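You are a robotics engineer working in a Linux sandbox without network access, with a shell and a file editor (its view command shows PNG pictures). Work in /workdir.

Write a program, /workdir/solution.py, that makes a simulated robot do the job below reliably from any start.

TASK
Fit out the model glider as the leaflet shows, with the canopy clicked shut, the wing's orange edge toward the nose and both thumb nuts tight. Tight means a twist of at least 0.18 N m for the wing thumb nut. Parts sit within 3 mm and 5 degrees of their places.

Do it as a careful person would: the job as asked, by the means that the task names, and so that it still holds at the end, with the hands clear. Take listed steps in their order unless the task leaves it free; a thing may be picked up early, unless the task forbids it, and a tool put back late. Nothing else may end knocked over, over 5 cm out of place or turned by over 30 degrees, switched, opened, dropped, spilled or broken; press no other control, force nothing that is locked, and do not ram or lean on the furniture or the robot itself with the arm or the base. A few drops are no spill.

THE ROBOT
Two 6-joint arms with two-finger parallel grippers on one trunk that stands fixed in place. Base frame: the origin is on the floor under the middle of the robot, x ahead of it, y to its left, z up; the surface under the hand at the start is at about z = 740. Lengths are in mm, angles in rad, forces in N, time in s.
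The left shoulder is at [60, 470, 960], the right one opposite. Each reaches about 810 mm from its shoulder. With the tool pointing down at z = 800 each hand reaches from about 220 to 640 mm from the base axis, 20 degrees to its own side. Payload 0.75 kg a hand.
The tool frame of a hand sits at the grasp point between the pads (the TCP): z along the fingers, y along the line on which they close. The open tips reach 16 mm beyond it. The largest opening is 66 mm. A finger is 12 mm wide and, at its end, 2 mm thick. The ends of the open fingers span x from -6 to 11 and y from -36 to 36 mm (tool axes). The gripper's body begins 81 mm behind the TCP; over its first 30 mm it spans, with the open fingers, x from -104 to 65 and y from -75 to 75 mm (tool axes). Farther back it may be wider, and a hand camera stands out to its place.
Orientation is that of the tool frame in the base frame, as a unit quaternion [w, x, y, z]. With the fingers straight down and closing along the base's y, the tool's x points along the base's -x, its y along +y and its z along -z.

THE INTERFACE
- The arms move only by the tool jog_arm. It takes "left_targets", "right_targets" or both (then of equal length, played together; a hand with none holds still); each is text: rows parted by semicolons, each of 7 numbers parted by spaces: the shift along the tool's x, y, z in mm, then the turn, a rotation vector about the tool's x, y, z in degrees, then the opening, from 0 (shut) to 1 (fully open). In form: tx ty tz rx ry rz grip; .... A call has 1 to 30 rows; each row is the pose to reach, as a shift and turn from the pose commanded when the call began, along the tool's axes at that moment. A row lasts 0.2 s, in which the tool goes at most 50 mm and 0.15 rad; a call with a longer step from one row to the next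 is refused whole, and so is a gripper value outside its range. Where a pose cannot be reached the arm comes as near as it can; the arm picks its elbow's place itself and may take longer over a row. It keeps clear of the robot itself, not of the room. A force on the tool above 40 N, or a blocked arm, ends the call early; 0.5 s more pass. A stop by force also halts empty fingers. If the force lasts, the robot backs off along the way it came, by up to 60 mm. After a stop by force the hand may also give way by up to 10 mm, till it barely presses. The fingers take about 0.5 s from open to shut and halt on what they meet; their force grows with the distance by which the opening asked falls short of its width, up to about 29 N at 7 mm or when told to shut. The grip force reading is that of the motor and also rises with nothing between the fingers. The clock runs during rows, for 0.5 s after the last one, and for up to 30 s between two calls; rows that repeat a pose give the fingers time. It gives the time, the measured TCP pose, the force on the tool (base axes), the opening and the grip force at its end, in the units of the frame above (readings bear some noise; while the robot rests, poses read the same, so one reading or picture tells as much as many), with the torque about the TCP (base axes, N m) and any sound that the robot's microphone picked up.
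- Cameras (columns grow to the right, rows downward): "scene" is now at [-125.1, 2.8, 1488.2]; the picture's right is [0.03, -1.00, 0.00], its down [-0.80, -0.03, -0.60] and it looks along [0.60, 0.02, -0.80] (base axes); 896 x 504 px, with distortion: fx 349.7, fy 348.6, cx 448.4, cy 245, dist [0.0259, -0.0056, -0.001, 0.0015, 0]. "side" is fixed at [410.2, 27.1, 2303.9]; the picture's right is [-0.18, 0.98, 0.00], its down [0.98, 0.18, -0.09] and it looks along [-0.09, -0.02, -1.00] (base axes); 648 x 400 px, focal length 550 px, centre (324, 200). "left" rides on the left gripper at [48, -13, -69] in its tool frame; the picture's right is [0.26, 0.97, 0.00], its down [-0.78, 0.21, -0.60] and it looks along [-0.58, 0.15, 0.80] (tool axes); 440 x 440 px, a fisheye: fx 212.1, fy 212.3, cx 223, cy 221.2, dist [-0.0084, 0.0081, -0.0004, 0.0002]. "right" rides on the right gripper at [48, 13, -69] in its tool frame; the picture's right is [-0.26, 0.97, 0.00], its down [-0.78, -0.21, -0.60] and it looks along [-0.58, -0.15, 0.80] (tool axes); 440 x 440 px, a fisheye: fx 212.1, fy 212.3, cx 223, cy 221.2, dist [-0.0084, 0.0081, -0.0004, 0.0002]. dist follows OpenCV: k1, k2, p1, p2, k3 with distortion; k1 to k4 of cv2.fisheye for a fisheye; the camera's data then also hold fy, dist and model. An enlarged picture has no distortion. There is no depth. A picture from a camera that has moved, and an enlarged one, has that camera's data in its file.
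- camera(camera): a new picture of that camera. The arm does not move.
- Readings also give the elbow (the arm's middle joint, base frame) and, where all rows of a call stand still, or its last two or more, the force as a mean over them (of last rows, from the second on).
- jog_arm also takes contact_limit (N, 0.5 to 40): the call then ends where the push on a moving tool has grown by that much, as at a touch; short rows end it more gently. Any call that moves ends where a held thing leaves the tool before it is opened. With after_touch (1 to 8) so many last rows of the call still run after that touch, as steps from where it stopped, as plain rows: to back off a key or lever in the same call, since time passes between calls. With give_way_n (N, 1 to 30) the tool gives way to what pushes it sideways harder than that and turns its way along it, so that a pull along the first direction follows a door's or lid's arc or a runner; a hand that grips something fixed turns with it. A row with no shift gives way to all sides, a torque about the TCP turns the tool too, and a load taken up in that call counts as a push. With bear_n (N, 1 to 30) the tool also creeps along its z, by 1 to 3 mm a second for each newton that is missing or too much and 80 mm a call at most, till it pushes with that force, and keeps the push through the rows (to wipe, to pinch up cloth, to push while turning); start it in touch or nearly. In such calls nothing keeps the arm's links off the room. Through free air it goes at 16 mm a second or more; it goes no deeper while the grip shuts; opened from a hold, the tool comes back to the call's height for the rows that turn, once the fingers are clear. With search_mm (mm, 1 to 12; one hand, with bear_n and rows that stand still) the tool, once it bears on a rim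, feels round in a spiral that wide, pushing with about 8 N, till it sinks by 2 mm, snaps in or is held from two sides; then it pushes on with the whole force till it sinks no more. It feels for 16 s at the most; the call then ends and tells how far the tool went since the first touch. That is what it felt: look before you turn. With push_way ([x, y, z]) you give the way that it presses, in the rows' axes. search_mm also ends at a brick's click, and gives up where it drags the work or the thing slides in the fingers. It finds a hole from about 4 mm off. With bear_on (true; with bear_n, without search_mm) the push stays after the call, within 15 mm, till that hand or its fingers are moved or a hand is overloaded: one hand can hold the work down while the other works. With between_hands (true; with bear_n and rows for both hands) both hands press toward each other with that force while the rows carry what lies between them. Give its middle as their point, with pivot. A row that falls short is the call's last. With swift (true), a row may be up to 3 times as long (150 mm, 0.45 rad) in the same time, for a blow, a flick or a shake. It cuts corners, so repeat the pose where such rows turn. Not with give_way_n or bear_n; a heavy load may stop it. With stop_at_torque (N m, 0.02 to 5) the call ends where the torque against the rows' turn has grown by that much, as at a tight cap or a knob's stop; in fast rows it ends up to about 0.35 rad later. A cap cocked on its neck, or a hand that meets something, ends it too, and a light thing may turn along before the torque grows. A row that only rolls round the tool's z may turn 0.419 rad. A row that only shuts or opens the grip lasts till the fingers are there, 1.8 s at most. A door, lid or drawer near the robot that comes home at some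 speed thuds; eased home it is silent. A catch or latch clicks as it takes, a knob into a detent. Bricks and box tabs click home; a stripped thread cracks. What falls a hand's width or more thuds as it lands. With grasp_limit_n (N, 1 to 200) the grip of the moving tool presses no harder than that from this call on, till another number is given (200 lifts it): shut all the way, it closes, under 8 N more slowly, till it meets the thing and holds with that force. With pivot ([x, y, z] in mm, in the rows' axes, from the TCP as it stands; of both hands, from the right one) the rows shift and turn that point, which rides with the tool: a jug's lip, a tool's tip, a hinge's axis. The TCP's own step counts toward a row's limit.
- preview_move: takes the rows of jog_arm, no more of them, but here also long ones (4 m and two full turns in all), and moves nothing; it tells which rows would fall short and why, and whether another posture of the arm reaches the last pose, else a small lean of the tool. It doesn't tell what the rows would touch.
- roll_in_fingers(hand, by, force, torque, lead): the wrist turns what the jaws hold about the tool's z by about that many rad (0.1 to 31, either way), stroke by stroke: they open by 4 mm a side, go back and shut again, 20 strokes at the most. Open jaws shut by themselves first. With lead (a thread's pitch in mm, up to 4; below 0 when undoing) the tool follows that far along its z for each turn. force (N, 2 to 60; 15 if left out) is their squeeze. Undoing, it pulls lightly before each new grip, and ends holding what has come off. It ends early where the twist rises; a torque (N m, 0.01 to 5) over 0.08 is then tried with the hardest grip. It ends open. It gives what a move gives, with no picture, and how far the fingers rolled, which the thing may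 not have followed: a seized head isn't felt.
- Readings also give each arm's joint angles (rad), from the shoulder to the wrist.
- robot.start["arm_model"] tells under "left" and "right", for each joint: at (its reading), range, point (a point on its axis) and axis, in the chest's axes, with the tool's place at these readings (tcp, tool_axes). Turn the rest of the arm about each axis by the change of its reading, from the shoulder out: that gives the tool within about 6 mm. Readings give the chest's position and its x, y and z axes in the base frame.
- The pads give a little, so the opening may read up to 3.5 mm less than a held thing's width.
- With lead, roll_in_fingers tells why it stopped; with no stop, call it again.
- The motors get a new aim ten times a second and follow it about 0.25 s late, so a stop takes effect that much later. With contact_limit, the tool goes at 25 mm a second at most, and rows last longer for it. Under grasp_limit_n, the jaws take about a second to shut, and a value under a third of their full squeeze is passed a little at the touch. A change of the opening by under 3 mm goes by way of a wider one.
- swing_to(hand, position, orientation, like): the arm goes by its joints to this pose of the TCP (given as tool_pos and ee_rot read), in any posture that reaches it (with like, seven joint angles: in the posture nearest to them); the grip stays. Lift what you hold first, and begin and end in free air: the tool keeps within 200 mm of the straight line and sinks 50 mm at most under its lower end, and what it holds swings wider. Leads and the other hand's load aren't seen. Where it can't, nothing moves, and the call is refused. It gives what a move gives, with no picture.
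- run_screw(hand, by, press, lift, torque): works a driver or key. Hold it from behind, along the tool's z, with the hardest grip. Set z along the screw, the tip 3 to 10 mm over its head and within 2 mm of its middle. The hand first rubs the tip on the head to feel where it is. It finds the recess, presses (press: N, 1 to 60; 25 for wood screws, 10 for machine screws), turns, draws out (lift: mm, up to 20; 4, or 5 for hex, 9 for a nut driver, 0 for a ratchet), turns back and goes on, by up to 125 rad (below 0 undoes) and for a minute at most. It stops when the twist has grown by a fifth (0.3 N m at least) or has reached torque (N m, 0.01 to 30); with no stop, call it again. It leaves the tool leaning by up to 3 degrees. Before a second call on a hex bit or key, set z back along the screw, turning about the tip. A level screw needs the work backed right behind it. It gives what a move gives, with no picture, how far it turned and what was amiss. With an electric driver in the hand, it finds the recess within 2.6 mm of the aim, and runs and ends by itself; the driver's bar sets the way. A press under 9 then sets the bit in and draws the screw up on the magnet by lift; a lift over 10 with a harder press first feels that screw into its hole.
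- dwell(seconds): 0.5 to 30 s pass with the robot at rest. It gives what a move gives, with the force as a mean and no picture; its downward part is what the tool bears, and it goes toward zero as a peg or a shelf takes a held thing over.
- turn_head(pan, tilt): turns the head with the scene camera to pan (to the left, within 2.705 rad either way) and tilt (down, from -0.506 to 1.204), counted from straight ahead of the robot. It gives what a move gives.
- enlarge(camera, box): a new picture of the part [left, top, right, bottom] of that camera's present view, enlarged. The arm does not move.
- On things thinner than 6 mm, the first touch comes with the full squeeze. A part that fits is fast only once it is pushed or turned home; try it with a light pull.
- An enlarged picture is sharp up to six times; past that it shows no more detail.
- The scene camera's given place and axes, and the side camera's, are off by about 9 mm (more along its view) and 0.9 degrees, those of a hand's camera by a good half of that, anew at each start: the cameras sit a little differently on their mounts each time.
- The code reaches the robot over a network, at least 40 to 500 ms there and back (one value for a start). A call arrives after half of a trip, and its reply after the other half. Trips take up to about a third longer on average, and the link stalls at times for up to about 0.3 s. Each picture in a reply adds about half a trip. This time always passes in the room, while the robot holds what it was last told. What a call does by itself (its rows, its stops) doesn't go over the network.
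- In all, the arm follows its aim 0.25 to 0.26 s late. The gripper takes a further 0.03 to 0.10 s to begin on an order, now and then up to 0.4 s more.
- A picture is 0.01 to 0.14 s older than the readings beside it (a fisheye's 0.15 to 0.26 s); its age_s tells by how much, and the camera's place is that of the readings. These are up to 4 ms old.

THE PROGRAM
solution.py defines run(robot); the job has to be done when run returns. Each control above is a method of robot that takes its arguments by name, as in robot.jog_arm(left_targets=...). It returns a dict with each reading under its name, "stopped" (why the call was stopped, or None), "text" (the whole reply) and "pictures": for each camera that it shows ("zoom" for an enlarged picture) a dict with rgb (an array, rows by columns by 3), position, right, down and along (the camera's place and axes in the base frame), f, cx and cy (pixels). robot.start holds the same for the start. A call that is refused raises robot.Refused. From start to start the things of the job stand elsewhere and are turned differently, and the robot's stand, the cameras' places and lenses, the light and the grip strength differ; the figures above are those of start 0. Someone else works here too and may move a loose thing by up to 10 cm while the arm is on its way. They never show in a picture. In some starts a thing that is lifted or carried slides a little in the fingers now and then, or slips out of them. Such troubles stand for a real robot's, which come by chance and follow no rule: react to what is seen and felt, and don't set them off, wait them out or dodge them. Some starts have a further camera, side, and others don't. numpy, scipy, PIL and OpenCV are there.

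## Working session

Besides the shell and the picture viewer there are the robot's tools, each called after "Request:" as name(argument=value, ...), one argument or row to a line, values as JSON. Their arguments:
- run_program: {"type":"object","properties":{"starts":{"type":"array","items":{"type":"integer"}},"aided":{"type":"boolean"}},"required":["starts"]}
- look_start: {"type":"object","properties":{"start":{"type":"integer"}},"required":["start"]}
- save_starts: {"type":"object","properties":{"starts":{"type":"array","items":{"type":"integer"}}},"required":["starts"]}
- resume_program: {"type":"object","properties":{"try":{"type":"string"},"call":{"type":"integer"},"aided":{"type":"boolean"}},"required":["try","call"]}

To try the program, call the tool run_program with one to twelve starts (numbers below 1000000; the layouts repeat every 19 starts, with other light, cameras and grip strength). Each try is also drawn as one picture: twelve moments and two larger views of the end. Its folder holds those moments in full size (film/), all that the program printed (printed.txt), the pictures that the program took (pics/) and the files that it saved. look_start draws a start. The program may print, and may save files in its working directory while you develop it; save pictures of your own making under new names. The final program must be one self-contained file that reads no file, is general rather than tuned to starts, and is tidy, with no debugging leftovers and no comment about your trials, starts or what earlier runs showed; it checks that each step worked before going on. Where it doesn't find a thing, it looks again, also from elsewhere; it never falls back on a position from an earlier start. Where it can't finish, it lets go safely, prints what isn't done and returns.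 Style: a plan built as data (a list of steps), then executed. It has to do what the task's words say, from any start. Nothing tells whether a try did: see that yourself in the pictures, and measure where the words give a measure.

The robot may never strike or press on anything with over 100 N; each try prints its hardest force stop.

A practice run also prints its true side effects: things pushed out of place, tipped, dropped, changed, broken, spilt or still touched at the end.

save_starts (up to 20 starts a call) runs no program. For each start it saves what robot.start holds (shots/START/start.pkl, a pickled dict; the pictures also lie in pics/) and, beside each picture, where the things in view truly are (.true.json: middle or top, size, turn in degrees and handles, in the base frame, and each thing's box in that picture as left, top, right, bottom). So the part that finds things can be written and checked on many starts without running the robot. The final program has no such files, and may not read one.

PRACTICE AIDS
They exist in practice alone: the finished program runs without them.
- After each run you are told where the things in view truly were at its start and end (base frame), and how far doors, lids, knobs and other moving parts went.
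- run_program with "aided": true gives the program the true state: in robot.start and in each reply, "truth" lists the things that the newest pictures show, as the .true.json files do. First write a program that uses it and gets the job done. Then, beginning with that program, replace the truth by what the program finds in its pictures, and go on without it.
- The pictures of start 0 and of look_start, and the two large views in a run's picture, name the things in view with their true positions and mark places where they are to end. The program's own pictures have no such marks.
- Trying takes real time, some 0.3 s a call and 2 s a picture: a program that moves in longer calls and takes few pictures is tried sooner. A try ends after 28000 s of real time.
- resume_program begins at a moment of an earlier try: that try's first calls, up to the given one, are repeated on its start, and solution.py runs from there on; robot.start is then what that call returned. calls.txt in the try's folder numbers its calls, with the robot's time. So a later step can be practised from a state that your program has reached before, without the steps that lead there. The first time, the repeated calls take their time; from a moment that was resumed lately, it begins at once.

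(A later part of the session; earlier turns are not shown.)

View /workdir/w/m.png

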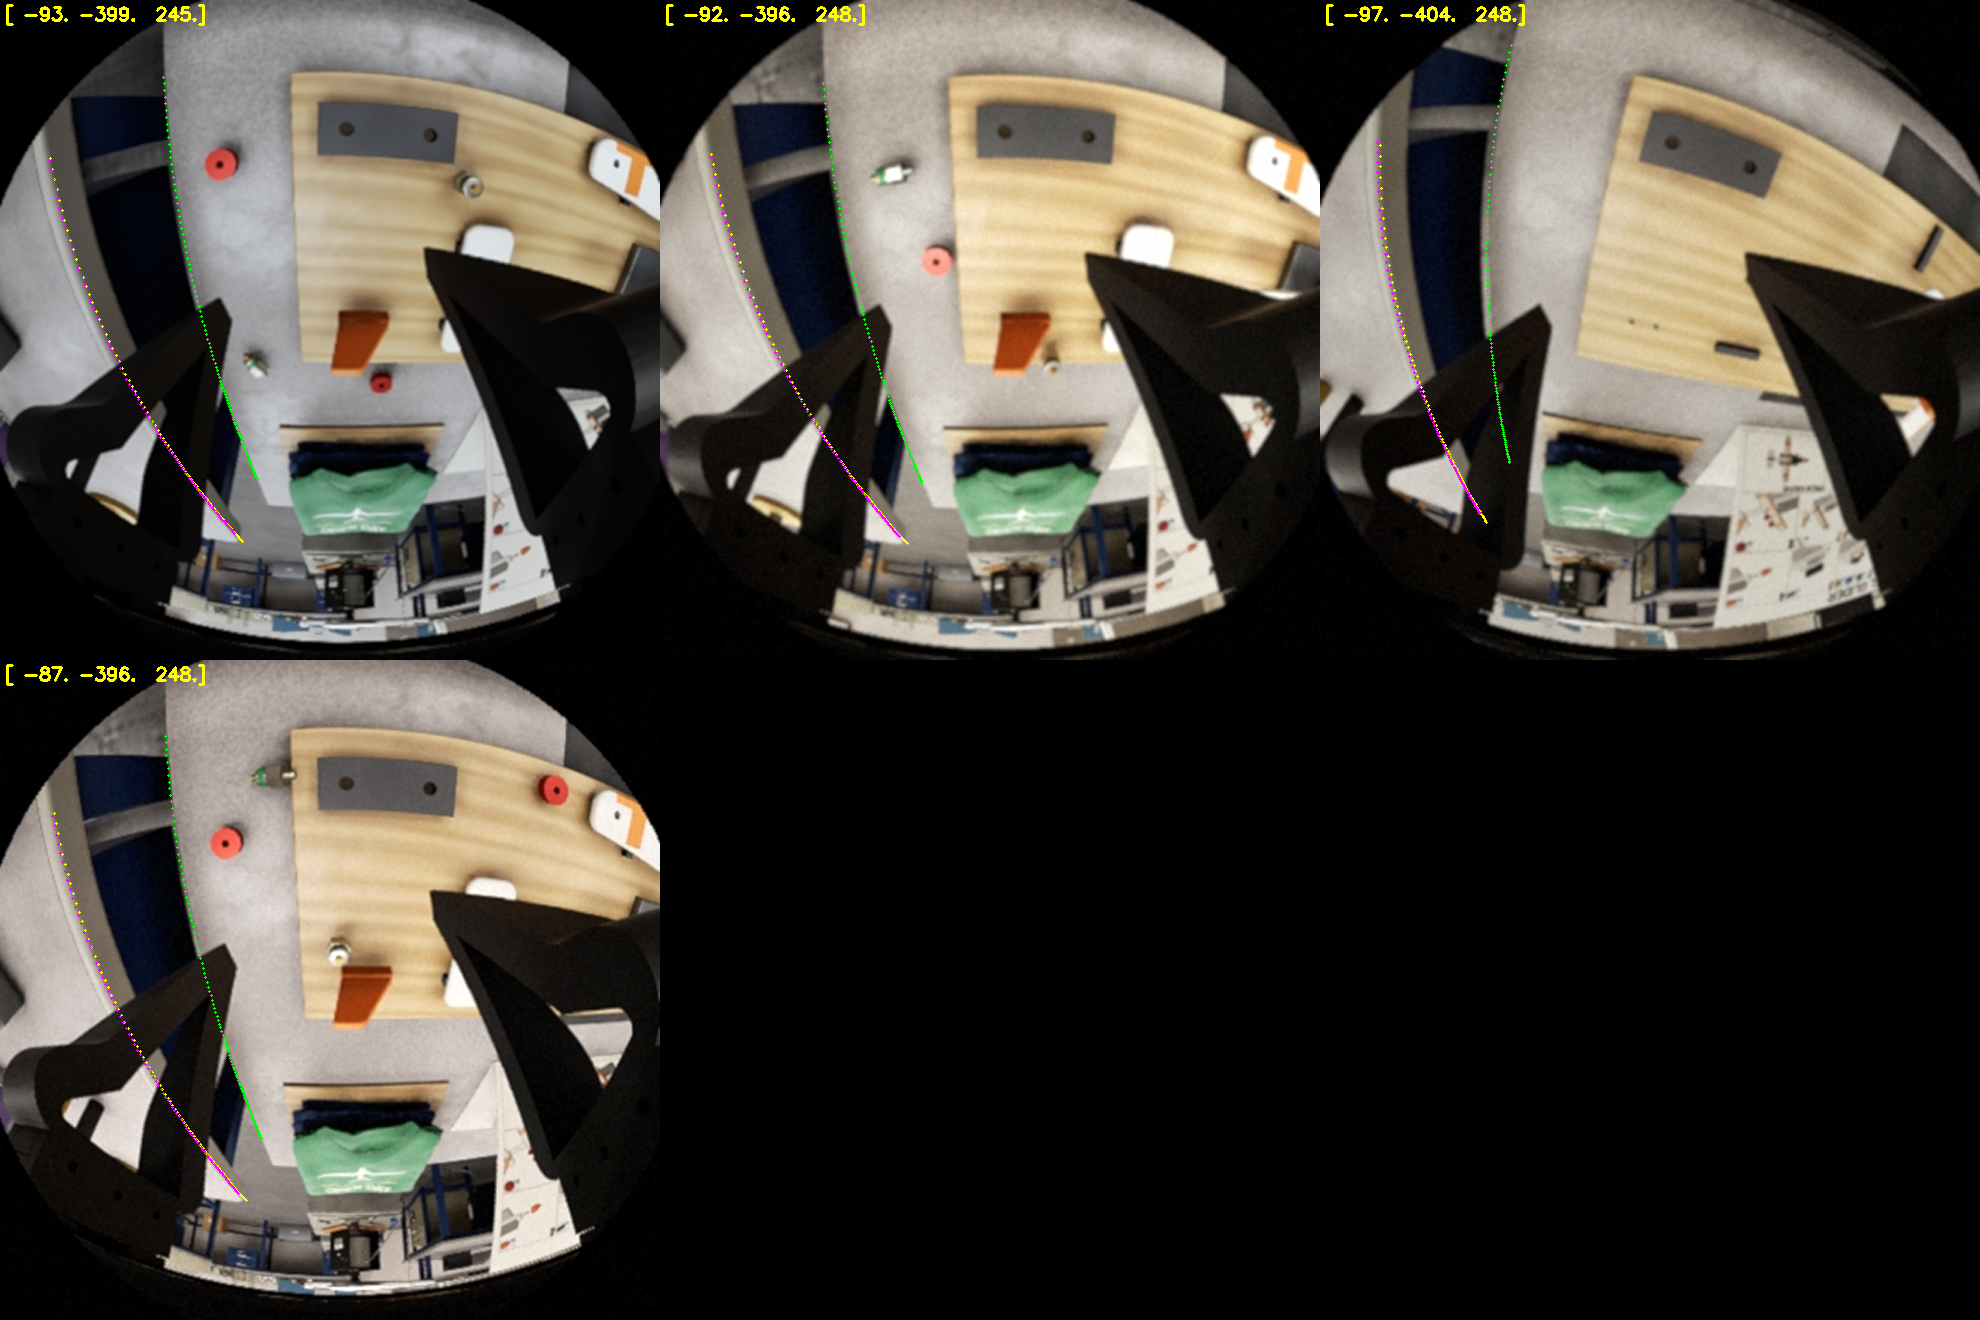

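```bash
cd /workdir; wc -l src/*; cat src/a_geometry.py src/b_models.py
```

```text
   220 src/a_geometry.py
   115 src/b_models.py
   324 src/c_vision.py
   307 src/d_arm.py
   188 src/e_parts.py
   187 src/f_world.py
   156 src/h_routes.py
   294 src/i_finding.py
   390 src/j_skills.py
    93 src/k_nuts.py
   119 src/l_plan.py
  2393 total
"""Fits out the model glider as the leaflet shows.

The kit, its parts and the grippers are described as convex solids. Fitting their edges to the
pictures tells where the parts lie, how they sit in the fingers and where the hands truly are.
Lengths are in mm. The kit frame has its origin in the middle of the board's top, x away from the
robot, y toward the glider's nose and z up.
"""
import itertools
import re
from collections import defaultdict, namedtuple

import cv2
import numpy as np
from scipy.linalg import block_diag
from scipy.spatial import ConvexHull, KDTree
from scipy.spatial.transform import Rotation

X, Y, Z = np.eye(3)
DEG = np.pi / 180


# ---------------------------------------------------------------- rigid motions

def skew(v):
    return np.array([[0, -v[2], v[1]], [v[2], 0, -v[0]], [-v[1], v[0], 0.0]])


def rotation(vector):
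    return cv2.Rodrigues(np.asarray(vector, float))[0]


def rotvec(R):
    return Rotation.from_matrix(R[:3, :3]).as_rotvec()


def pose(R=None, p=(0, 0, 0)):
    T = np.eye(4)
    if R is not None:
        T[:3, :3] = R[:3, :3]
    T[:3, 3] = p
    return T


def shift(*p):
    return pose(None, np.ravel(p))


def turn(axis, angle):
    return pose(rotation(np.asarray(axis, float) * angle))


def inverse(T):
    return pose(T[:3, :3].T, -T[:3, :3].T @ T[:3, 3])


def apply(T, points):
    return np.asarray(points, float) @ T[:3, :3].T + T[:3, 3]


def nudge(T, twist):
    """T shifted by twist[:3] and turned about its own origin by twist[3:], in the outer axes."""
    return pose(rotation(twist[3:]) @ T[:3, :3], T[:3, 3] + twist[:3])


def twist_between(A, B):
    """The twist that nudges A onto B."""
    return np.r_[B[:3, 3] - A[:3, 3], rotvec(B[:3, :3] @ A[:3, :3].T)]


def raised(T, by):
    return shift(0, 0, by) @ T


def unit(v):
    return v / np.maximum(np.linalg.norm(v, axis=-1, keepdims=True), 1e-12)


def angle_between(a, b):
    return float(np.arccos(np.clip(unit(a) @ unit(b), -1, 1)))


def swing_onto(a, b):
    """The least rotation that takes direction a to direction b."""
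    axis = np.cross(a, b)
    if np.linalg.norm(axis) < 1e-9:
        axis = np.cross(a, np.eye(3)[np.argmin(np.abs(a))])
    return rotation(unit(axis) * angle_between(a, b))


def wrap(angle, period=2 * np.pi):
    return (angle + period / 2) % period - period / 2


# ---------------------------------------------------------------- solids

def rounded(corners, radius, steps=3):
    """Outline of a convex polygon (anticlockwise) with its corners rounded."""
    corners = np.asarray(corners, float)
    radii = np.broadcast_to(radius, len(corners))
    outline = []
    for before, here, after, r in zip(np.roll(corners, 1, 0), corners, np.roll(corners, -1, 0), radii):
        a, b = unit(here - before), unit(after - here)
        start = np.arctan2(-a[0], a[1])
        bend = wrap(np.arctan2(-b[0], b[1]) - start)
        centre = here + unit(b - a) * r / np.cos(bend / 2)
        angles = start + bend * np.linspace(0, 1, steps + 1 if r else 1)
        outline += list(centre + r * np.c_[np.cos(angles), np.sin(angles)])
    return np.array(outline)


def inset(outline, by):
    a = unit(outline - np.roll(outline, 1, 0))
    b = np.roll(a, -1, 0)
    inward = np.c_[-(a + b)[:, 1], (a + b)[:, 0]] / (1 + (a * b).sum(1, keepdims=True))
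    return outline + by * inward


def slab(outline, z0, z1, below=0.0, above=0.0):
    """Corners of a prism whose lower and upper edges are rounded."""
    def levels(z, r, inward):
        angles = np.array([0, 0.5, 1] if r else [0]) * np.pi / 2
        return [(z + inward * r * (1 - np.sin(t)), r * (1 - np.cos(t))) for t in angles]
    outline = np.asarray(outline, float)
    return np.vstack([np.c_[inset(outline, by), np.full(len(outline), z)]
                      for z, by in levels(z0, below, 1) + levels(z1, above, -1)])


def rectangle(x0, x1, y0, y1):
    return np.array([(x0, y0), (x1, y0), (x1, y1), (x0, y1)], float)


def box(x0, x1, y0, y1, z0, z1, radius=0.0):
    if not radius:
        return slab(rectangle(x0, x1, y0, y1), z0, z1)
    return slab(rounded(rectangle(x0, x1, y0, y1), radius * 1.01, 2), z0, z1, radius, radius)


def lathe(profile, at=(0, 0, 0), axis=Z, sides=20):
    """Corners of a convex body of revolution, from (height, radius) pairs."""
    angles = np.arange(sides) * 2 * np.pi / sides
    points = np.vstack([np.c_[r * np.cos(angles), r * np.sin(angles), np.full(sides, h)] for h, r in profile])
    return points @ swing_onto(Z, axis).T + at


def disc(at, radius):
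    return lathe([(-0.3, radius), (0.05, radius)], at, sides=16)


class Solid:
    """A convex solid of one material."""

    def __init__(self, material, corners):
        self.material = material
        self.corners = np.asarray(corners, float)
        self.hull = ConvexHull(self.corners)
        self.planes = self.hull.equations[np.unique(self.hull.equations.round(4) + 0.0, axis=0, return_index=True)[1]]
        self.middle = (self.corners.min(0) + self.corners.max(0)) / 2
        self.radius = np.linalg.norm(self.corners - self.middle, axis=1).max()

    def top(self, T, x, y):
        """The solid's height over points of the level plane when it is at a pose; very low beside it."""
        planes = self.planes @ inverse(T)
        rise = np.where(np.abs(planes[:, 2]) < 1e-4, 1e-4, planes[:, 2])
        level = -(x[..., None] * planes[:, 0] + y[..., None] * planes[:, 1] + planes[:, 3]) / rise
        top, bottom = level[..., rise > 0].min(-1), level[..., rise < 0].max(-1)
        return np.where(top >= bottom, top, -1e3)

    def edges(self):
        """Yields both ends of each edge and the normals of the faces beside it."""
        normals = self.hull.equations[:, :3]
        for face, (ends, others) in enumerate(zip(self.hull.simplices, self.hull.neighbors)):
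            for k, other in enumerate(others):
                if face < other and normals[face] @ normals[other] < 0.99999:
                    yield ends[k - 1], ends[k - 2], normals[face], normals[other]


class Shape:
    """A rigid set of solids, with its edges cut into short pieces. In truth they are rounded by the fillet."""

    def __init__(self, *solids, fillet=0.0):
        self.fillet = fillet
        self.solids = [Solid(material, corners) for material, corners in solids]
        self.corners = np.vstack([s.corners for s in self.solids])
        self.middles = np.array([s.middle for s in self.solids])
        self.radii = np.array([s.radius for s in self.solids])
        pieces, normals, first = [], [], 0
        for number, solid in enumerate(self.solids):
            for i, j, one, other in solid.edges():
                count = int(np.linalg.norm(solid.corners[i] - solid.corners[j]) / 15) + 1
                for k in range(count):
                    pieces.append((number, first + i, first + j, k / count, (k + 1) / count))
                    normals.append((one, other))
            first += len(solid.corners)
        pieces = np.array(pieces)
        self.edge_solid = pieces[:, 0].astype(int)
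        self.edge_ends = pieces[:, 1:3].astype(int)
        self.edge_span = pieces[:, 3:]
        self.edge_normals = np.array(normals)
        self.edge_sharp = (self.edge_normals[:, 0] * self.edge_normals[:, 1]).sum(1) < np.cos(55 * DEG)

    def along_edges(self, pieces, fraction):
        a, b = self.corners[self.edge_ends[pieces].T]
        low, high = self.edge_span[pieces].T
        return a + (b - a) * (low + (high - low) * fraction)[:, None]

    def depth_inside(self, points, margin):
        """How deep the deepest of the points lies in the shape grown by margin."""
        deepest = 0.0
        near = np.linalg.norm(points[:, None] - self.middles, axis=2) < self.radii + margin
        for k in np.flatnonzero(near.any(0)):
            planes = self.solids[k].planes
            deepest = max(deepest, margin - (points[near[:, k]] @ planes[:, :3].T + planes[:, 3]).max(1).min())
        return deepest


class Body:
    """A shape at a pose. Bodies that are only masks hide others and are not fitted themselves."""

    def __init__(self, shape, T, mask=False):
        self.shape, self.T, self.mask = shape, T, mask
# ---------------------------------------------------------------- the kit and the hands

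COLOURS = dict(wood=(200, 160, 100), table=(150, 143, 136), white=(220, 215, 205), grey=(70, 70, 70),
               mat=(48, 47, 46), black=(35, 33, 32), hole=(25, 22, 20), finger=(22, 20, 18), orange=(205, 90, 30),
               red=(170, 35, 30), blue=(55, 85, 160), green=(50, 120, 65), gold=(200, 165, 75), steel=(128, 124, 116))
FISHEYE_FIELD = 1.06
TABLE_HEIGHT = 740
BOARD_HALF = np.array([135, 430])
BOARD_THICKNESS = 12

TABLE = Shape(("table", box(-222, 500, -535, 740, -40, -BOARD_THICKNESS - 0.02)),
              ("mat", box(-195, 163, -200, 177, -20, -BOARD_THICKNESS - 0.01)))
BOARD = Shape(
    ("wood", box(-135, 135, -429.5, 429.5, -BOARD_THICKNESS, 0, 1.5)),
    *[("black", box(-128, -72, y - 5, y + 5, 0, 10, 1)) for y in (-110, 110)],
    *[("black", box(x - 5, x + 5, -295, -245, 0, 10, 1)) for x in (0, 80)],
    ("grey", box(-110, -70, -410, -310, 0, 10)),
    *[("hole", disc((-90, y, 10), 5.1)) for y in (-390, -330)],
    ("black", box(75, 105, 310, 322, 0, 50, 1.5)),
    ("steel", lathe([(322, 5.5), (344, 5.5)], (90, 0, 34), Y, 12)))

# The platform that the robot stands on, in the base frame.
PLATFORM = Shape(("grey", box(-400, 174, -600, 600, TABLE_HEIGHT, 835)))

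DECK = 75
AXIS = 57.7


def below_deck(corners):
    return np.minimum(corners, (np.inf, np.inf, DECK - 0.3))


FUSELAGE = Shape(
    ("grey", box(-45, 45, -70, 110, 0, 14, 1.5)),
    ("black", box(-6, 6, -5, 50, 14, 40, 1)),
    ("white", below_deck(lathe([(-30, 23.8), (153.5, 23.8), (172, 16.1)], (0, 0, AXIS), Y, 32))),
    ("white", below_deck(np.vstack([lathe([(-30, 23)], (0, 0, AXIS), Y), lathe([(-84, 10)], (0, 0, 63), Y)]))),
    ("white", np.vstack([lathe([(-84, 10)], (0, 0, 63), Y), lathe([(-180, 8)], (0, 0, 64), Y)])),
    ("steel", lathe([(172, 6), (195, 6), (196, 5)], (0, 0, AXIS), Y)),
    ("white", box(-21.5, 21.5, 30, 152, DECK - 8, DECK - 0.2)),
    *[("white", box(x, x + 3, 41, 148, DECK - 0.2, 82.8)) for x in (-16.5, 13.5)],
    *[("white", box(-13.5, 13.5, y, y + 3, DECK - 0.2, 82.8)) for y in (41, 73, 117, 145)],
    ("white", box(-46, 46, -34, 24, 69, DECK, 1.5)),
    *[("steel", lathe([(DECK, 3), (98, 3), (99, 2)], (x, -5, 0), sides=12)) for x in (-30, 30)],
    ("white", box(-14, 14, -178, -128, 68, DECK, 1.5)),
    *[("steel", lathe([(DECK, 2.5), (94, 2.5), (95, 1.5)], (0, y, 0), sides=12)) for y in (-165, -141)])

WING = Shape(
    ("white", slab(rounded([(-60, -28.2), (60, -28.2), (180, -12.3), (180, 28), (-180, 28), (-180, -12.3)],
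                           [0, 0, 11.6, 18.8, 18.8, 11.6]), 0, 9, 2.9, 2.9)),
    ("orange", box(-157.5, 157.5, 19, 28.3, -0.3, 9.3, 2)),
    *[("orange", box(x, x + 24, -15, 21, 8, 9.2)) for x in (-132, 108)],
    *[("hole", disc((x, 0, 9), 3.3)) for x in (-30, 30)],
    *[("hole", disc((x, 8, 9), 4.2)) for x in (-152, 152)])
TAILPLANE = Shape(
    ("white", slab(rounded(rectangle(-65, 65, -23, 23), 11.6), 0, 8, 2.4, 2.4)),
    *[("hole", disc((0, y, z), 2.6)) for y in (-12, 12) for z in (0.25, 8)])
FIN = Shape(
    ("orange", box(-6.4, 6.4, -23, 23, 0, 13.5)),
    ("orange", slab(rounded([(-23, 12.5), (23, 12.5), (-6, 75), (-30, 75)], [0, 0, 3.6, 3.6]),
                    -3.2, 3.2, 1.5, 1.5)[:, [2, 0, 1]]))
NOSE = Shape(
    ("orange", lathe([(0, 16.1), (16.4, 16.1), (26, 15.3), (36, 12.9), (45, 8.6), (51.4, 2.8)], sides=24)),
    ("hole", disc((0, 0, 0.25), 6.3)))
CANOPY = Shape(("black", slab(rounded(rectangle(-20, 20, -57, 57), 8.5), 0, 32, 0, 7)))
NUT = Shape(
    ("red", lathe([(5, 12.9), (15, 12.9)], sides=24)),
    ("red", lathe([(0, 7), (5, 7)], sides=12)),
    *[("hole", disc((0, 0, z), 3.2)) for z in (0.25, 15)])
SENSOR = Shape(
    ("steel", lathe([(0, 3), (1, 4), (8, 4)], sides=12)),
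    ("steel", lathe([(8, 9.8), (20, 9.8)], sides=6)),
    ("steel", lathe([(20, 8), (29, 8), (30, 7)], sides=16)),
    ("green", lathe([(22, 8.15), (27.5, 8.15)], sides=16)),
    ("brass", lathe([(30, 3), (36, 3)], sides=12)))


def block(material, length):
    return Shape((material, box(-13, 13, -length / 2, length / 2, 0, 24)), fillet=1.1)


# A hand's pose is that of the point midway between its fingertips, with the tool's axes.
TIP = shift(3.6, 0, 15)


def frustum(near, far):
    """Corners between two cross-sections of a finger, each as (x0, x1, y0, y1, z) in the tool frame."""
    return np.array([(x, y, s[4]) for s in (near, far) for x in s[:2] for y in s[2:4]]) - TIP[:3, 3]


FINGER = frustum((-1.3, 8.6, 0, 1.6, 16), (-20.4, 18.5, 5.2, 24, -35))
KNUCKLE = frustum((-20.5, 18.6, 5.1, 24.1, -34), (-30, 32, 6, 29, -48)), frustum((-30, 32, 6, 29, -48), (-27, 27, 7, 29, -81))


def finger_pair(gap, *solids):
    return Shape(*[("finger", (corners + (0, gap / 2, 0)) * (1, side, 1)) for corners in solids for side in (-1, 1)])


def skin(corners, spacing):
    """Points on the surface of a solid with eight corners that are ordered like those of a frustum."""
    c = np.reshape(corners, (2, 2, 2, 3))
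    counts = [int(np.linalg.norm(np.diff(c, axis=k), axis=-1).max() / spacing) + 2 for k in range(3)]
    grid = np.stack(np.meshgrid(*[np.linspace(0, 1, n) for n in counts], indexing="ij"), -1).reshape(-1, 3)
    a, b, d = (np.c_[1 - t, t] for t in grid[((grid == 0) | (grid == 1)).any(1)].T)
    return np.einsum("ni,nj,nk,ijkc->nc", a, b, d, c)


FINGER_SKIN = skin(frustum((-1.3, 8.6, 0, 1.6, 16), (-8.8, 12.5, 2, 10.4, -4)), 5)
SHANK_SKIN = np.vstack([skin(frustum((-8.8, 12.5, 2, 10.4, -4), (-20.4, 18.5, 5.2, 24, -35)), 10),
                        skin(KNUCKLE[1], 14)])
BODY_SKIN = np.vstack([skin(frustum((-30, 30, -75, 75, -79), (-38, 38, -75, 75, -115)), 20),
                       skin(frustum((44, 67, -24, 24, -66), (44, 69, -24, 24, -92)), 20),
                       skin(frustum((-108, -68, -23, 23, -96), (-122, -40, -23, 23, -145)), 20),
                       skin(frustum((-45, 35, -35, 35, -130), (-45, 45, -40, 40, -235)), 30)])
BACKDROP = Shape(("table", box(-900, 900, -900, 900, 150, 160)))
```

```bash
cd /workdir; cat src/c_vision.py
```

```text
# ---------------------------------------------------------------- pictures

CHANNELS = np.array([[0.33, 0.34, 0.33], [0.9, -0.9, 0.0], [0.0, 0.9, -0.9]], np.float32)


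class View:
    """A picture with its lens and the camera's pose in the kit frame."""

    def __init__(self, picture, T=None):
        self.rgb = picture["rgb"]
        self.given = pose(Rotation.from_matrix(np.c_[picture["right"], picture["down"], picture["along"]]).as_matrix(),
                          picture["position"])
        self.T = self.given if T is None else T
        self.focal = np.array([picture["f"], picture.get("fy", picture["f"])], float)
        self.centre = np.array([picture["cx"], picture["cy"]], float) - 0.5
        self.model = picture.get("model")
        self.dist = np.array(picture.get("dist", [0] * 5), float)
        self.size = np.array(self.rgb.shape[1::-1])
        self.signal = cv2.GaussianBlur(self.rgb.astype(np.float32) @ CHANNELS.T, (0, 0), 0.6)
        self.masks = []

    def pixels(self, points):
        """Pixels of points that are given in the camera's frame."""
        k = self.dist
        if self.model == "fisheye":
            r = np.maximum(np.hypot(points[:, 0], points[:, 1]), 1e-9)
            t = np.arctan2(r, points[:, 2])
            flat = points[:, :2] * (t * np.polyval([k[3], k[2], k[1], k[0], 1], np.minimum(t * t, 2)) / r)[:, None]
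        else:
            x, y = np.clip(points[:, :2] / np.maximum(points[:, 2:], 1e-3), -2, 2).T
            r2 = x * x + y * y
            radial = 1 + r2 * (k[0] + r2 * (k[1] + r2 * k[4]))
            flat = np.c_[x * radial + 2 * k[2] * x * y + k[3] * (r2 + 2 * x * x),
                         y * radial + 2 * k[3] * x * y + k[2] * (r2 + 2 * y * y)]
        return flat * self.focal + self.centre

    def project(self, points):
        return self.pixels(apply(inverse(self.T), np.atleast_2d(points)))

    def scale(self, points):
        """Pixels per mm at points of the kit frame."""
        points = apply(inverse(self.T), np.atleast_2d(points))
        distance = np.linalg.norm(points, axis=1)
        return self.focal[0] / distance * (1 if self.model == "fisheye" else (distance / np.maximum(points[:, 2], 1)) ** 1.5)

    def rays(self, pixels):
        """Unit directions through pixels, in the kit frame."""
        pixels = np.atleast_2d(pixels).astype(float)
        flat = (pixels - self.centre) / self.focal
        for _ in range(4):
            if self.model == "fisheye":
                t = np.maximum(np.linalg.norm(flat, axis=1, keepdims=True), 1e-9)
                ahead = np.c_[flat * np.sin(t) / t, np.cos(t)]
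            else:
                ahead = unit(np.c_[flat, np.ones(len(flat))])
            flat = flat + (pixels - self.pixels(ahead)) / self.focal
        return ahead @ self.T[:3, :3].T

    def at_height(self, pixels, z):
        """Where the rays through pixels meet a level plane."""
        rays = self.rays(pixels)
        return self.T[:3, 3] + rays * ((z - self.T[2, 3]) / np.minimum(rays[:, 2], -1e-3))[:, None]

    def shows(self, pixels, margin=3):
        inside = ((pixels > margin) & (pixels < self.size - 1 - margin)).all(1)
        if self.model == "fisheye":
            inside &= np.linalg.norm((pixels - self.centre) / self.focal, axis=1) < FISHEYE_FIELD
        return inside

    def faces(self, points, margin=3):
        """Which points of the kit frame lie within the picture."""
        return self.shows(self.project(points), margin) & ((np.atleast_2d(points) - self.T[:3, 3]) @ self.T[:3, 2] > 10)

    def read(self, image, pixels):
        pixels = np.asarray(pixels, np.float32)
        grid = pixels if pixels.ndim == 3 else pixels[None]
        values = cv2.remap(image, grid[..., 0], grid[..., 1], cv2.INTER_LINEAR, borderMode=cv2.BORDER_REPLICATE)
        return values if pixels.ndim == 3 else values[0]


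Hits = namedtuple("Hits", "depth body solid colour normal")


def cast(eye, rays, bodies):
    """What each ray from the eye meets first. A body number of -1 stands for nothing."""
    count = len(rays)
    hits = Hits(np.full(count, 1e5), np.full(count, -1), np.full(count, -1), np.full((count, 3), np.nan), np.zeros((count, 3)))
    for number, body in enumerate(bodies):
        origin, ways = apply(inverse(body.T), eye), rays @ body.T[:3, :3]
        toward = body.shape.middles - origin
        ahead = ways @ toward.T
        near = ((toward ** 2).sum(1) - ahead ** 2 < body.shape.radii ** 2) & (ahead > -body.shape.radii)
        for k in np.flatnonzero(near.any(0)):
            solid, which = body.shape.solids[k], np.flatnonzero(near[:, k])
            slope = ways[which] @ solid.planes[:, :3].T + 1e-12
            reach = -(solid.planes[:, :3] @ origin + solid.planes[:, 3]) / slope
            entries = np.where(slope < 0, reach, -np.inf)
            face = entries.argmax(1)
            enter = entries[np.arange(len(which)), face]
            met = (enter > 0) & (enter < np.where(slope > 0, reach, np.inf).min(1)) & (enter < hits.depth[which])
            which = which[met]
            hits.depth[which], hits.body[which], hits.solid[which] = enter[met], number, k
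            hits.colour[which] = COLOURS.get(solid.material, np.nan)
            hits.normal[which] = solid.planes[face[met], :3] @ body.T[:3, :3].T
    return hits


def likeness(steps, contrasts):
    """How well steps in a picture agree with the contrast expected at their point. Shadows change brightness, not tint."""
    steps = unit(steps)
    agreement = np.einsum("nkc,nc->nk", steps, unit(contrasts))
    tint = np.einsum("nkc,nc->nk", steps[..., 1:], unit(contrasts[:, 1:]))
    return np.select([np.linalg.norm(contrasts[:, 1:], axis=1)[:, None] > 38, np.linalg.norm(contrasts, axis=1)[:, None] > 45],
                     [np.clip(0.2 + 0.4 * np.maximum(agreement, 0) + 2.5 * tint, 0, 1), np.clip(0.5 + agreement, 0, 1)], 0.8)


class Edges:
    """Points on the edges of one body that a view should show, and the edges found near them."""

    def __init__(self, view, body, bodies, most=400, spacing=3.0):
        self.view, self.body = view, body
        shape = body.shape
        everything = np.arange(len(shape.edge_solid))
        to_camera = inverse(view.T) @ body.T
        eye = inverse(to_camera)[:3, 3]
        starts, ends = shape.along_edges(everything, 0.0), shape.along_edges(everything, 1.0)
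        facing = np.einsum("nij,nj->ni", shape.edge_normals, eye - starts) > 0
        pieces = np.flatnonzero((facing[:, 0] != facing[:, 1]) | (facing.all(1) & shape.edge_sharp))
        a, b = (view.pixels(apply(to_camera, p[pieces])) for p in (starts, ends))
        lengths = np.linalg.norm(b - a, axis=1) * (view.shows(a) | view.shows(b) | view.shows((a + b) / 2))
        total = np.r_[0, np.cumsum(lengths)]
        marks = np.arange(spacing / 2, total[-1], max(spacing, total[-1] / (2 * most)))
        k = np.searchsorted(total, marks) - 1
        self.pieces, self.fraction = pieces[k], (marks - total[k]) / lengths[k]
        self.points = shape.along_edges(self.pieces, self.fraction)
        tangent = unit(ends - starts)[self.pieces]
        self.uv = view.pixels(apply(to_camera, self.points))
        self.tangent = unit(view.pixels(apply(to_camera, self.points + 0.1 * tangent)) - self.uv)
        self.across = self.tangent[:, ::-1] * (1, -1)
        self.range = np.linalg.norm(self.points - eye, axis=1)
        self.contrast = np.zeros((len(marks), 3))
        self.keep(view.shows(self.uv))
        if len(self.uv):
            self.keep_visible(bodies)
        self.keep(np.linspace(0, len(self.uv) - 1, min(most, len(self.uv))).astype(int))
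        # On a rounded edge the outline runs where the line of sight grazes it; a crease is blurred.
        normals, outline = shape.edge_normals[self.pieces], ~facing[self.pieces].all(1)
        middle = normals.sum(1) / (1 + (normals[:, 0] * normals[:, 1]).sum(1, keepdims=True) + 1e-6)
        grazing = np.cross(unit(ends - starts)[self.pieces], self.points - eye)
        outward = np.where(outline[:, None], grazing * (grazing * middle).sum(1, keepdims=True), middle)
        self.points = self.points + shape.fillet * (unit(outward) - middle)
        self.uv = view.pixels(apply(to_camera, self.points))
        self.noise = np.hypot(0.8, np.where(outline, 0.35, 0.35 + 0.3 * shape.fillet) * view.scale(apply(body.T, self.points)))

    def keep(self, which):
        for name in ("pieces", "fraction", "points", "uv", "tangent", "across", "range", "contrast"):
            setattr(self, name, getattr(self, name)[which])

    def keep_visible(self, bodies):
        """Keeps the points that nothing hides and that have unlike surfaces on their two sides."""
        view, count = self.view, len(self.uv)
        sides = np.vstack([self.uv + 0.8 * self.across, self.uv - 0.8 * self.across, self.uv])
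        hits = cast(view.T[:3, 3], view.rays(sides), bodies)
        depth, body, solid, colour, normal = (h.reshape(3, count, *h.shape[1:]) for h in hits)
        own = (body[:2] == bodies.index(self.body)) & (solid[:2] == self.body.shape.edge_solid[self.pieces])
        masked = np.array([b.mask for b in bodies] + [False])[body].any(0)
        lit = np.nan_to_num(colour[:2]) * (0.8 + 0.2 * normal[:2, :, 2:])
        self.contrast = np.where(np.isnan(colour[:2]).any(0), 0, lit[0] - lit[1]) @ CHANNELS.T
        # Steel mirrors its surroundings, so there is no telling how bright it is.
        self.contrast[(colour[:2] == COLOURS["steel"]).all(2).any(0), 0] = 0
        unlike = (~(colour[0] == colour[1]).all(1) & ((solid[0] != solid[1]) | (body[0] != body[1]))
                  | ((normal[0] * normal[1]).sum(1) < 0.7) | (np.abs(depth[0] - depth[1]) > 4))
        dark = (colour[:2].max(2) < 60).all(0)
        self.keep(own.any(0) & ~masked & ~dark & unlike & (depth[2] > self.range - 0.7))

    def search(self, reach):
        """Finds up to four steps in the picture across each point, within reach pixels."""
        offsets = np.arange(-reach - 1.0, reach + 1.1, 0.5)
        line = self.uv[:, None] + self.across[:, None] * offsets[:, None]
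        profile = sum(self.view.read(self.view.signal, line + s * self.tangent[:, None]) for s in (-1.3, 0, 1.3)) / 3
        slope = profile[:, 2:] - profile[:, :-2]
        size = np.linalg.norm(slope, axis=2)
        expected = np.linalg.norm(self.contrast, axis=1, keepdims=True)
        merit = likeness(slope, self.contrast)
        left, mid, right = size[:, :-2], size[:, 1:-1], size[:, 2:]
        peaks = np.where((mid >= left) & (mid > right) & (mid > 2.5), mid, 0)
        place = offsets[2:-2] + 0.25 * np.clip((right - left) / np.maximum(2 * mid - left - right, 1e-6), -1, 1)
        strength = merit[:, 1:-1] * peaks ** 2 / (peaks ** 2 + np.maximum(6, 0.08 * expected) ** 2)
        peaks = peaks * merit[:, 1:-1]
        strength *= (peaks / (peaks.max(1, keepdims=True) + 1e-6)) ** 0.25
        best = np.argsort(-strength, axis=1)[:, :4]
        return np.take_along_axis(place, best, 1), np.take_along_axis(strength, best, 1)

    def slopes(self, unknowns):
        """How the points move across their edges, in pixels, with the twist of each unknown."""
        points = apply(self.body.T, self.points)
        moves = np.stack([((self.view.project(points + 0.05 * axis) - self.uv) * self.across).sum(1) for axis in (X, Y, Z)], 1) / 0.05
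        return np.hstack([((self.body in u.things) - (self.view in u.things))
                          * np.c_[moves, np.cross(points - u.things[0].T[:3, 3], moves)] for u in unknowns])

    def matches(self):
        """For each point, how well it lies on an edge of the picture."""
        if not len(self.uv):
            return np.zeros(0)
        found, strength = self.search(3)
        return (strength / (1 + (found / (1.5 * self.noise[:, None])) ** 2) ** 2).max(1)

    def support(self):
        """The share of the expected edges that the picture shows."""
        weights = np.where(np.linalg.norm(self.contrast, axis=1) > 45, 1, 0.5)
        return float(self.matches() @ weights / max(weights.sum(), 10))


class Gradients:
    """A blurred map of the edges in a view, over which the outline of a body can be slid."""

    def __init__(self, view, cell):
        self.view = view
        blurred = cv2.GaussianBlur(view.signal, (0, 0), 0.6 * cell)
        self.maps = [cv2.Sobel(blurred, cv2.CV_32F, *order) * (cell / 4) for order in ((1, 0), (0, 1))]
        self.offsets = cell * np.mgrid[-12:13, -12:13].reshape(2, -1).T

    def slide(self, edges):
        """How well the edges match at best, and the offset in pixels at which they do."""
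        if len(edges.uv) < 10:
            return 0.0, np.zeros(2)
        slopes = np.stack([self.view.read(m, edges.uv[:, None] + self.offsets) for m in self.maps], 1)
        across, along = (np.einsum("na,nakc->nkc", np.float32(way), slopes) for way in (edges.across, edges.tangent))
        clear = np.linalg.norm(edges.contrast, axis=1) > 45
        agreement = np.einsum("nkc,nc->nk", unit(across), np.float32(unit(edges.contrast)))
        strength, aside = (across ** 2).sum(2), (along ** 2).sum(2)
        merit = strength / (strength + 8 * aside + 12 ** 2) * np.where(clear[:, None], np.clip(0.4 + agreement, 0, 1), 1)
        scores = np.average(merit, 0, np.where(clear, 1, 0.5))
        return float(scores.max()), self.offsets[scores.argmax()]


Unknown = namedtuple("Unknown", "things prior information")


def spread(shift_mm, turn_deg, axes=np.eye(3)):
    """The information matrix of a pose that is known to about so many mm and degrees along given axes."""
    both = np.kron(np.eye(2), axes[:3, :3])
    return both @ np.diag(np.r_[np.broadcast_to(shift_mm, 3), np.broadcast_to(turn_deg, 3) * DEG] ** -2.0) @ both.T


def unknown(things, information):
    """Views or bodies that move as one, expected where the first of them is now."""
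    return Unknown(things, things[0].T.copy(), information)


class Matching:
    """The task of laying edge points on the edges found near them, linear in the twists of the unknowns.

    Priors have long tails, so that a clear picture can overrule them.
    """
    OVERLAP = 4.0

    def __init__(self, edges, unknowns, reach):
        self.reach = reach
        self.found, self.strength = (np.vstack(a).astype(np.float32) for a in zip(*(e.search(reach) for e in edges)))
        self.slopes = np.vstack([e.slopes(unknowns) for e in edges])
        self.noise = np.concatenate([e.noise for e in edges]).astype(np.float32)
        self.home = np.concatenate([twist_between(u.things[0].T, u.prior) for u in unknowns])
        self.information = block_diag(*[u.information for u in unknowns])

    def nearest(self, steps, tolerance, some=slice(None)):
        """For each step and point: the distance to the likeliest edge, its closeness, and its worth."""
        apart = self.found[some] - (steps @ self.slopes[some].T).astype(np.float32)[..., None]
        closeness = 1 / (1 + (apart / np.maximum(tolerance, self.noise[some])[:, None]) ** 2)
        worth = self.strength[some] * closeness
        best = worth.argmax(2)[..., None]
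        return [np.take_along_axis(a, best, 2)[..., 0] for a in (apart, closeness, worth)]

    def surprise(self, steps):
        away = steps - self.home
        return (away @ self.information * away).reshape(len(steps), -1, 6).sum(2)

    def score(self, steps, tolerance, some=slice(None)):
        worth = self.nearest(steps, tolerance, some)[2].mean(1) * len(self.noise) / (2 * self.OVERLAP)
        return worth - 5 * np.log1p(self.surprise(steps) / 4).sum(1)

    def starts(self, count):
        """The best of many random steps that keep the points within reach."""
        random = np.random.default_rng(0)
        within = self.slopes.T @ self.slopes / len(self.slopes) / (0.6 * self.reach) ** 2
        steps = np.vstack([random.standard_normal((400, len(within))) @ np.linalg.cholesky(np.linalg.inv(self.information / wide + within)).T
                           for wide in (1, 3, 9)])
        some = slice(None, None, len(self.noise) // 200 + 1)
        return steps[np.argsort(-self.score(steps, self.reach / 5, some))[:count]]

    def solve(self, tries):
        """The best twists of the unknowns, and the information that the edges give about them."""
        steps = np.zeros((1, len(self.home)))
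        if tries:
            steps = np.vstack([steps, self.starts(tries)])
        for tolerance in np.geomspace(max(self.reach / 4, 1.5), self.reach / 12, 7).astype(np.float32):
            apart, closeness, worth = self.nearest(steps, tolerance)
            weighted = self.slopes.T * (worth * closeness / np.maximum(tolerance, self.noise) ** 2 / self.OVERLAP)[:, None]
            seen = weighted @ self.slopes
            prior = self.information * np.repeat(np.minimum(1, 10 / (4 + self.surprise(steps))), 6, 1)[..., None]
            steps = steps + np.linalg.solve(seen + prior, weighted @ apart[..., None] + prior @ (self.home - steps)[..., None])[..., 0]
        best = self.score(steps, tolerance).argmax()
        return steps[best], seen[best]


def fit(sights, unknowns, reaches, tries=16):
    """Moves the unknowns till the bodies' edges lie on those in the pictures.

    A sight is a view, the bodies whose edges count in it, and all bodies that may hide them.
    Returns the information that the pictures gave about the unknowns.
    """
    seen = np.zeros((6 * len(unknowns),) * 2)
    for reach in reaches:
        edges = [Edges(view, body, bodies) for view, counted, bodies in sights for body in counted]
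        edges = [e for e in edges if len(e.uv)]
        if not edges:
            break
        step, seen = Matching(edges, unknowns, reach).solve(tries if reach > 4 else 0)
        for u, twist in zip(unknowns, step.reshape(-1, 6)):
            pivot = shift(u.things[0].T[:3, 3])
            motion = nudge(pivot, twist) @ inverse(pivot)
            for thing in u.things:
                thing.T = motion @ thing.T
    return seen
```

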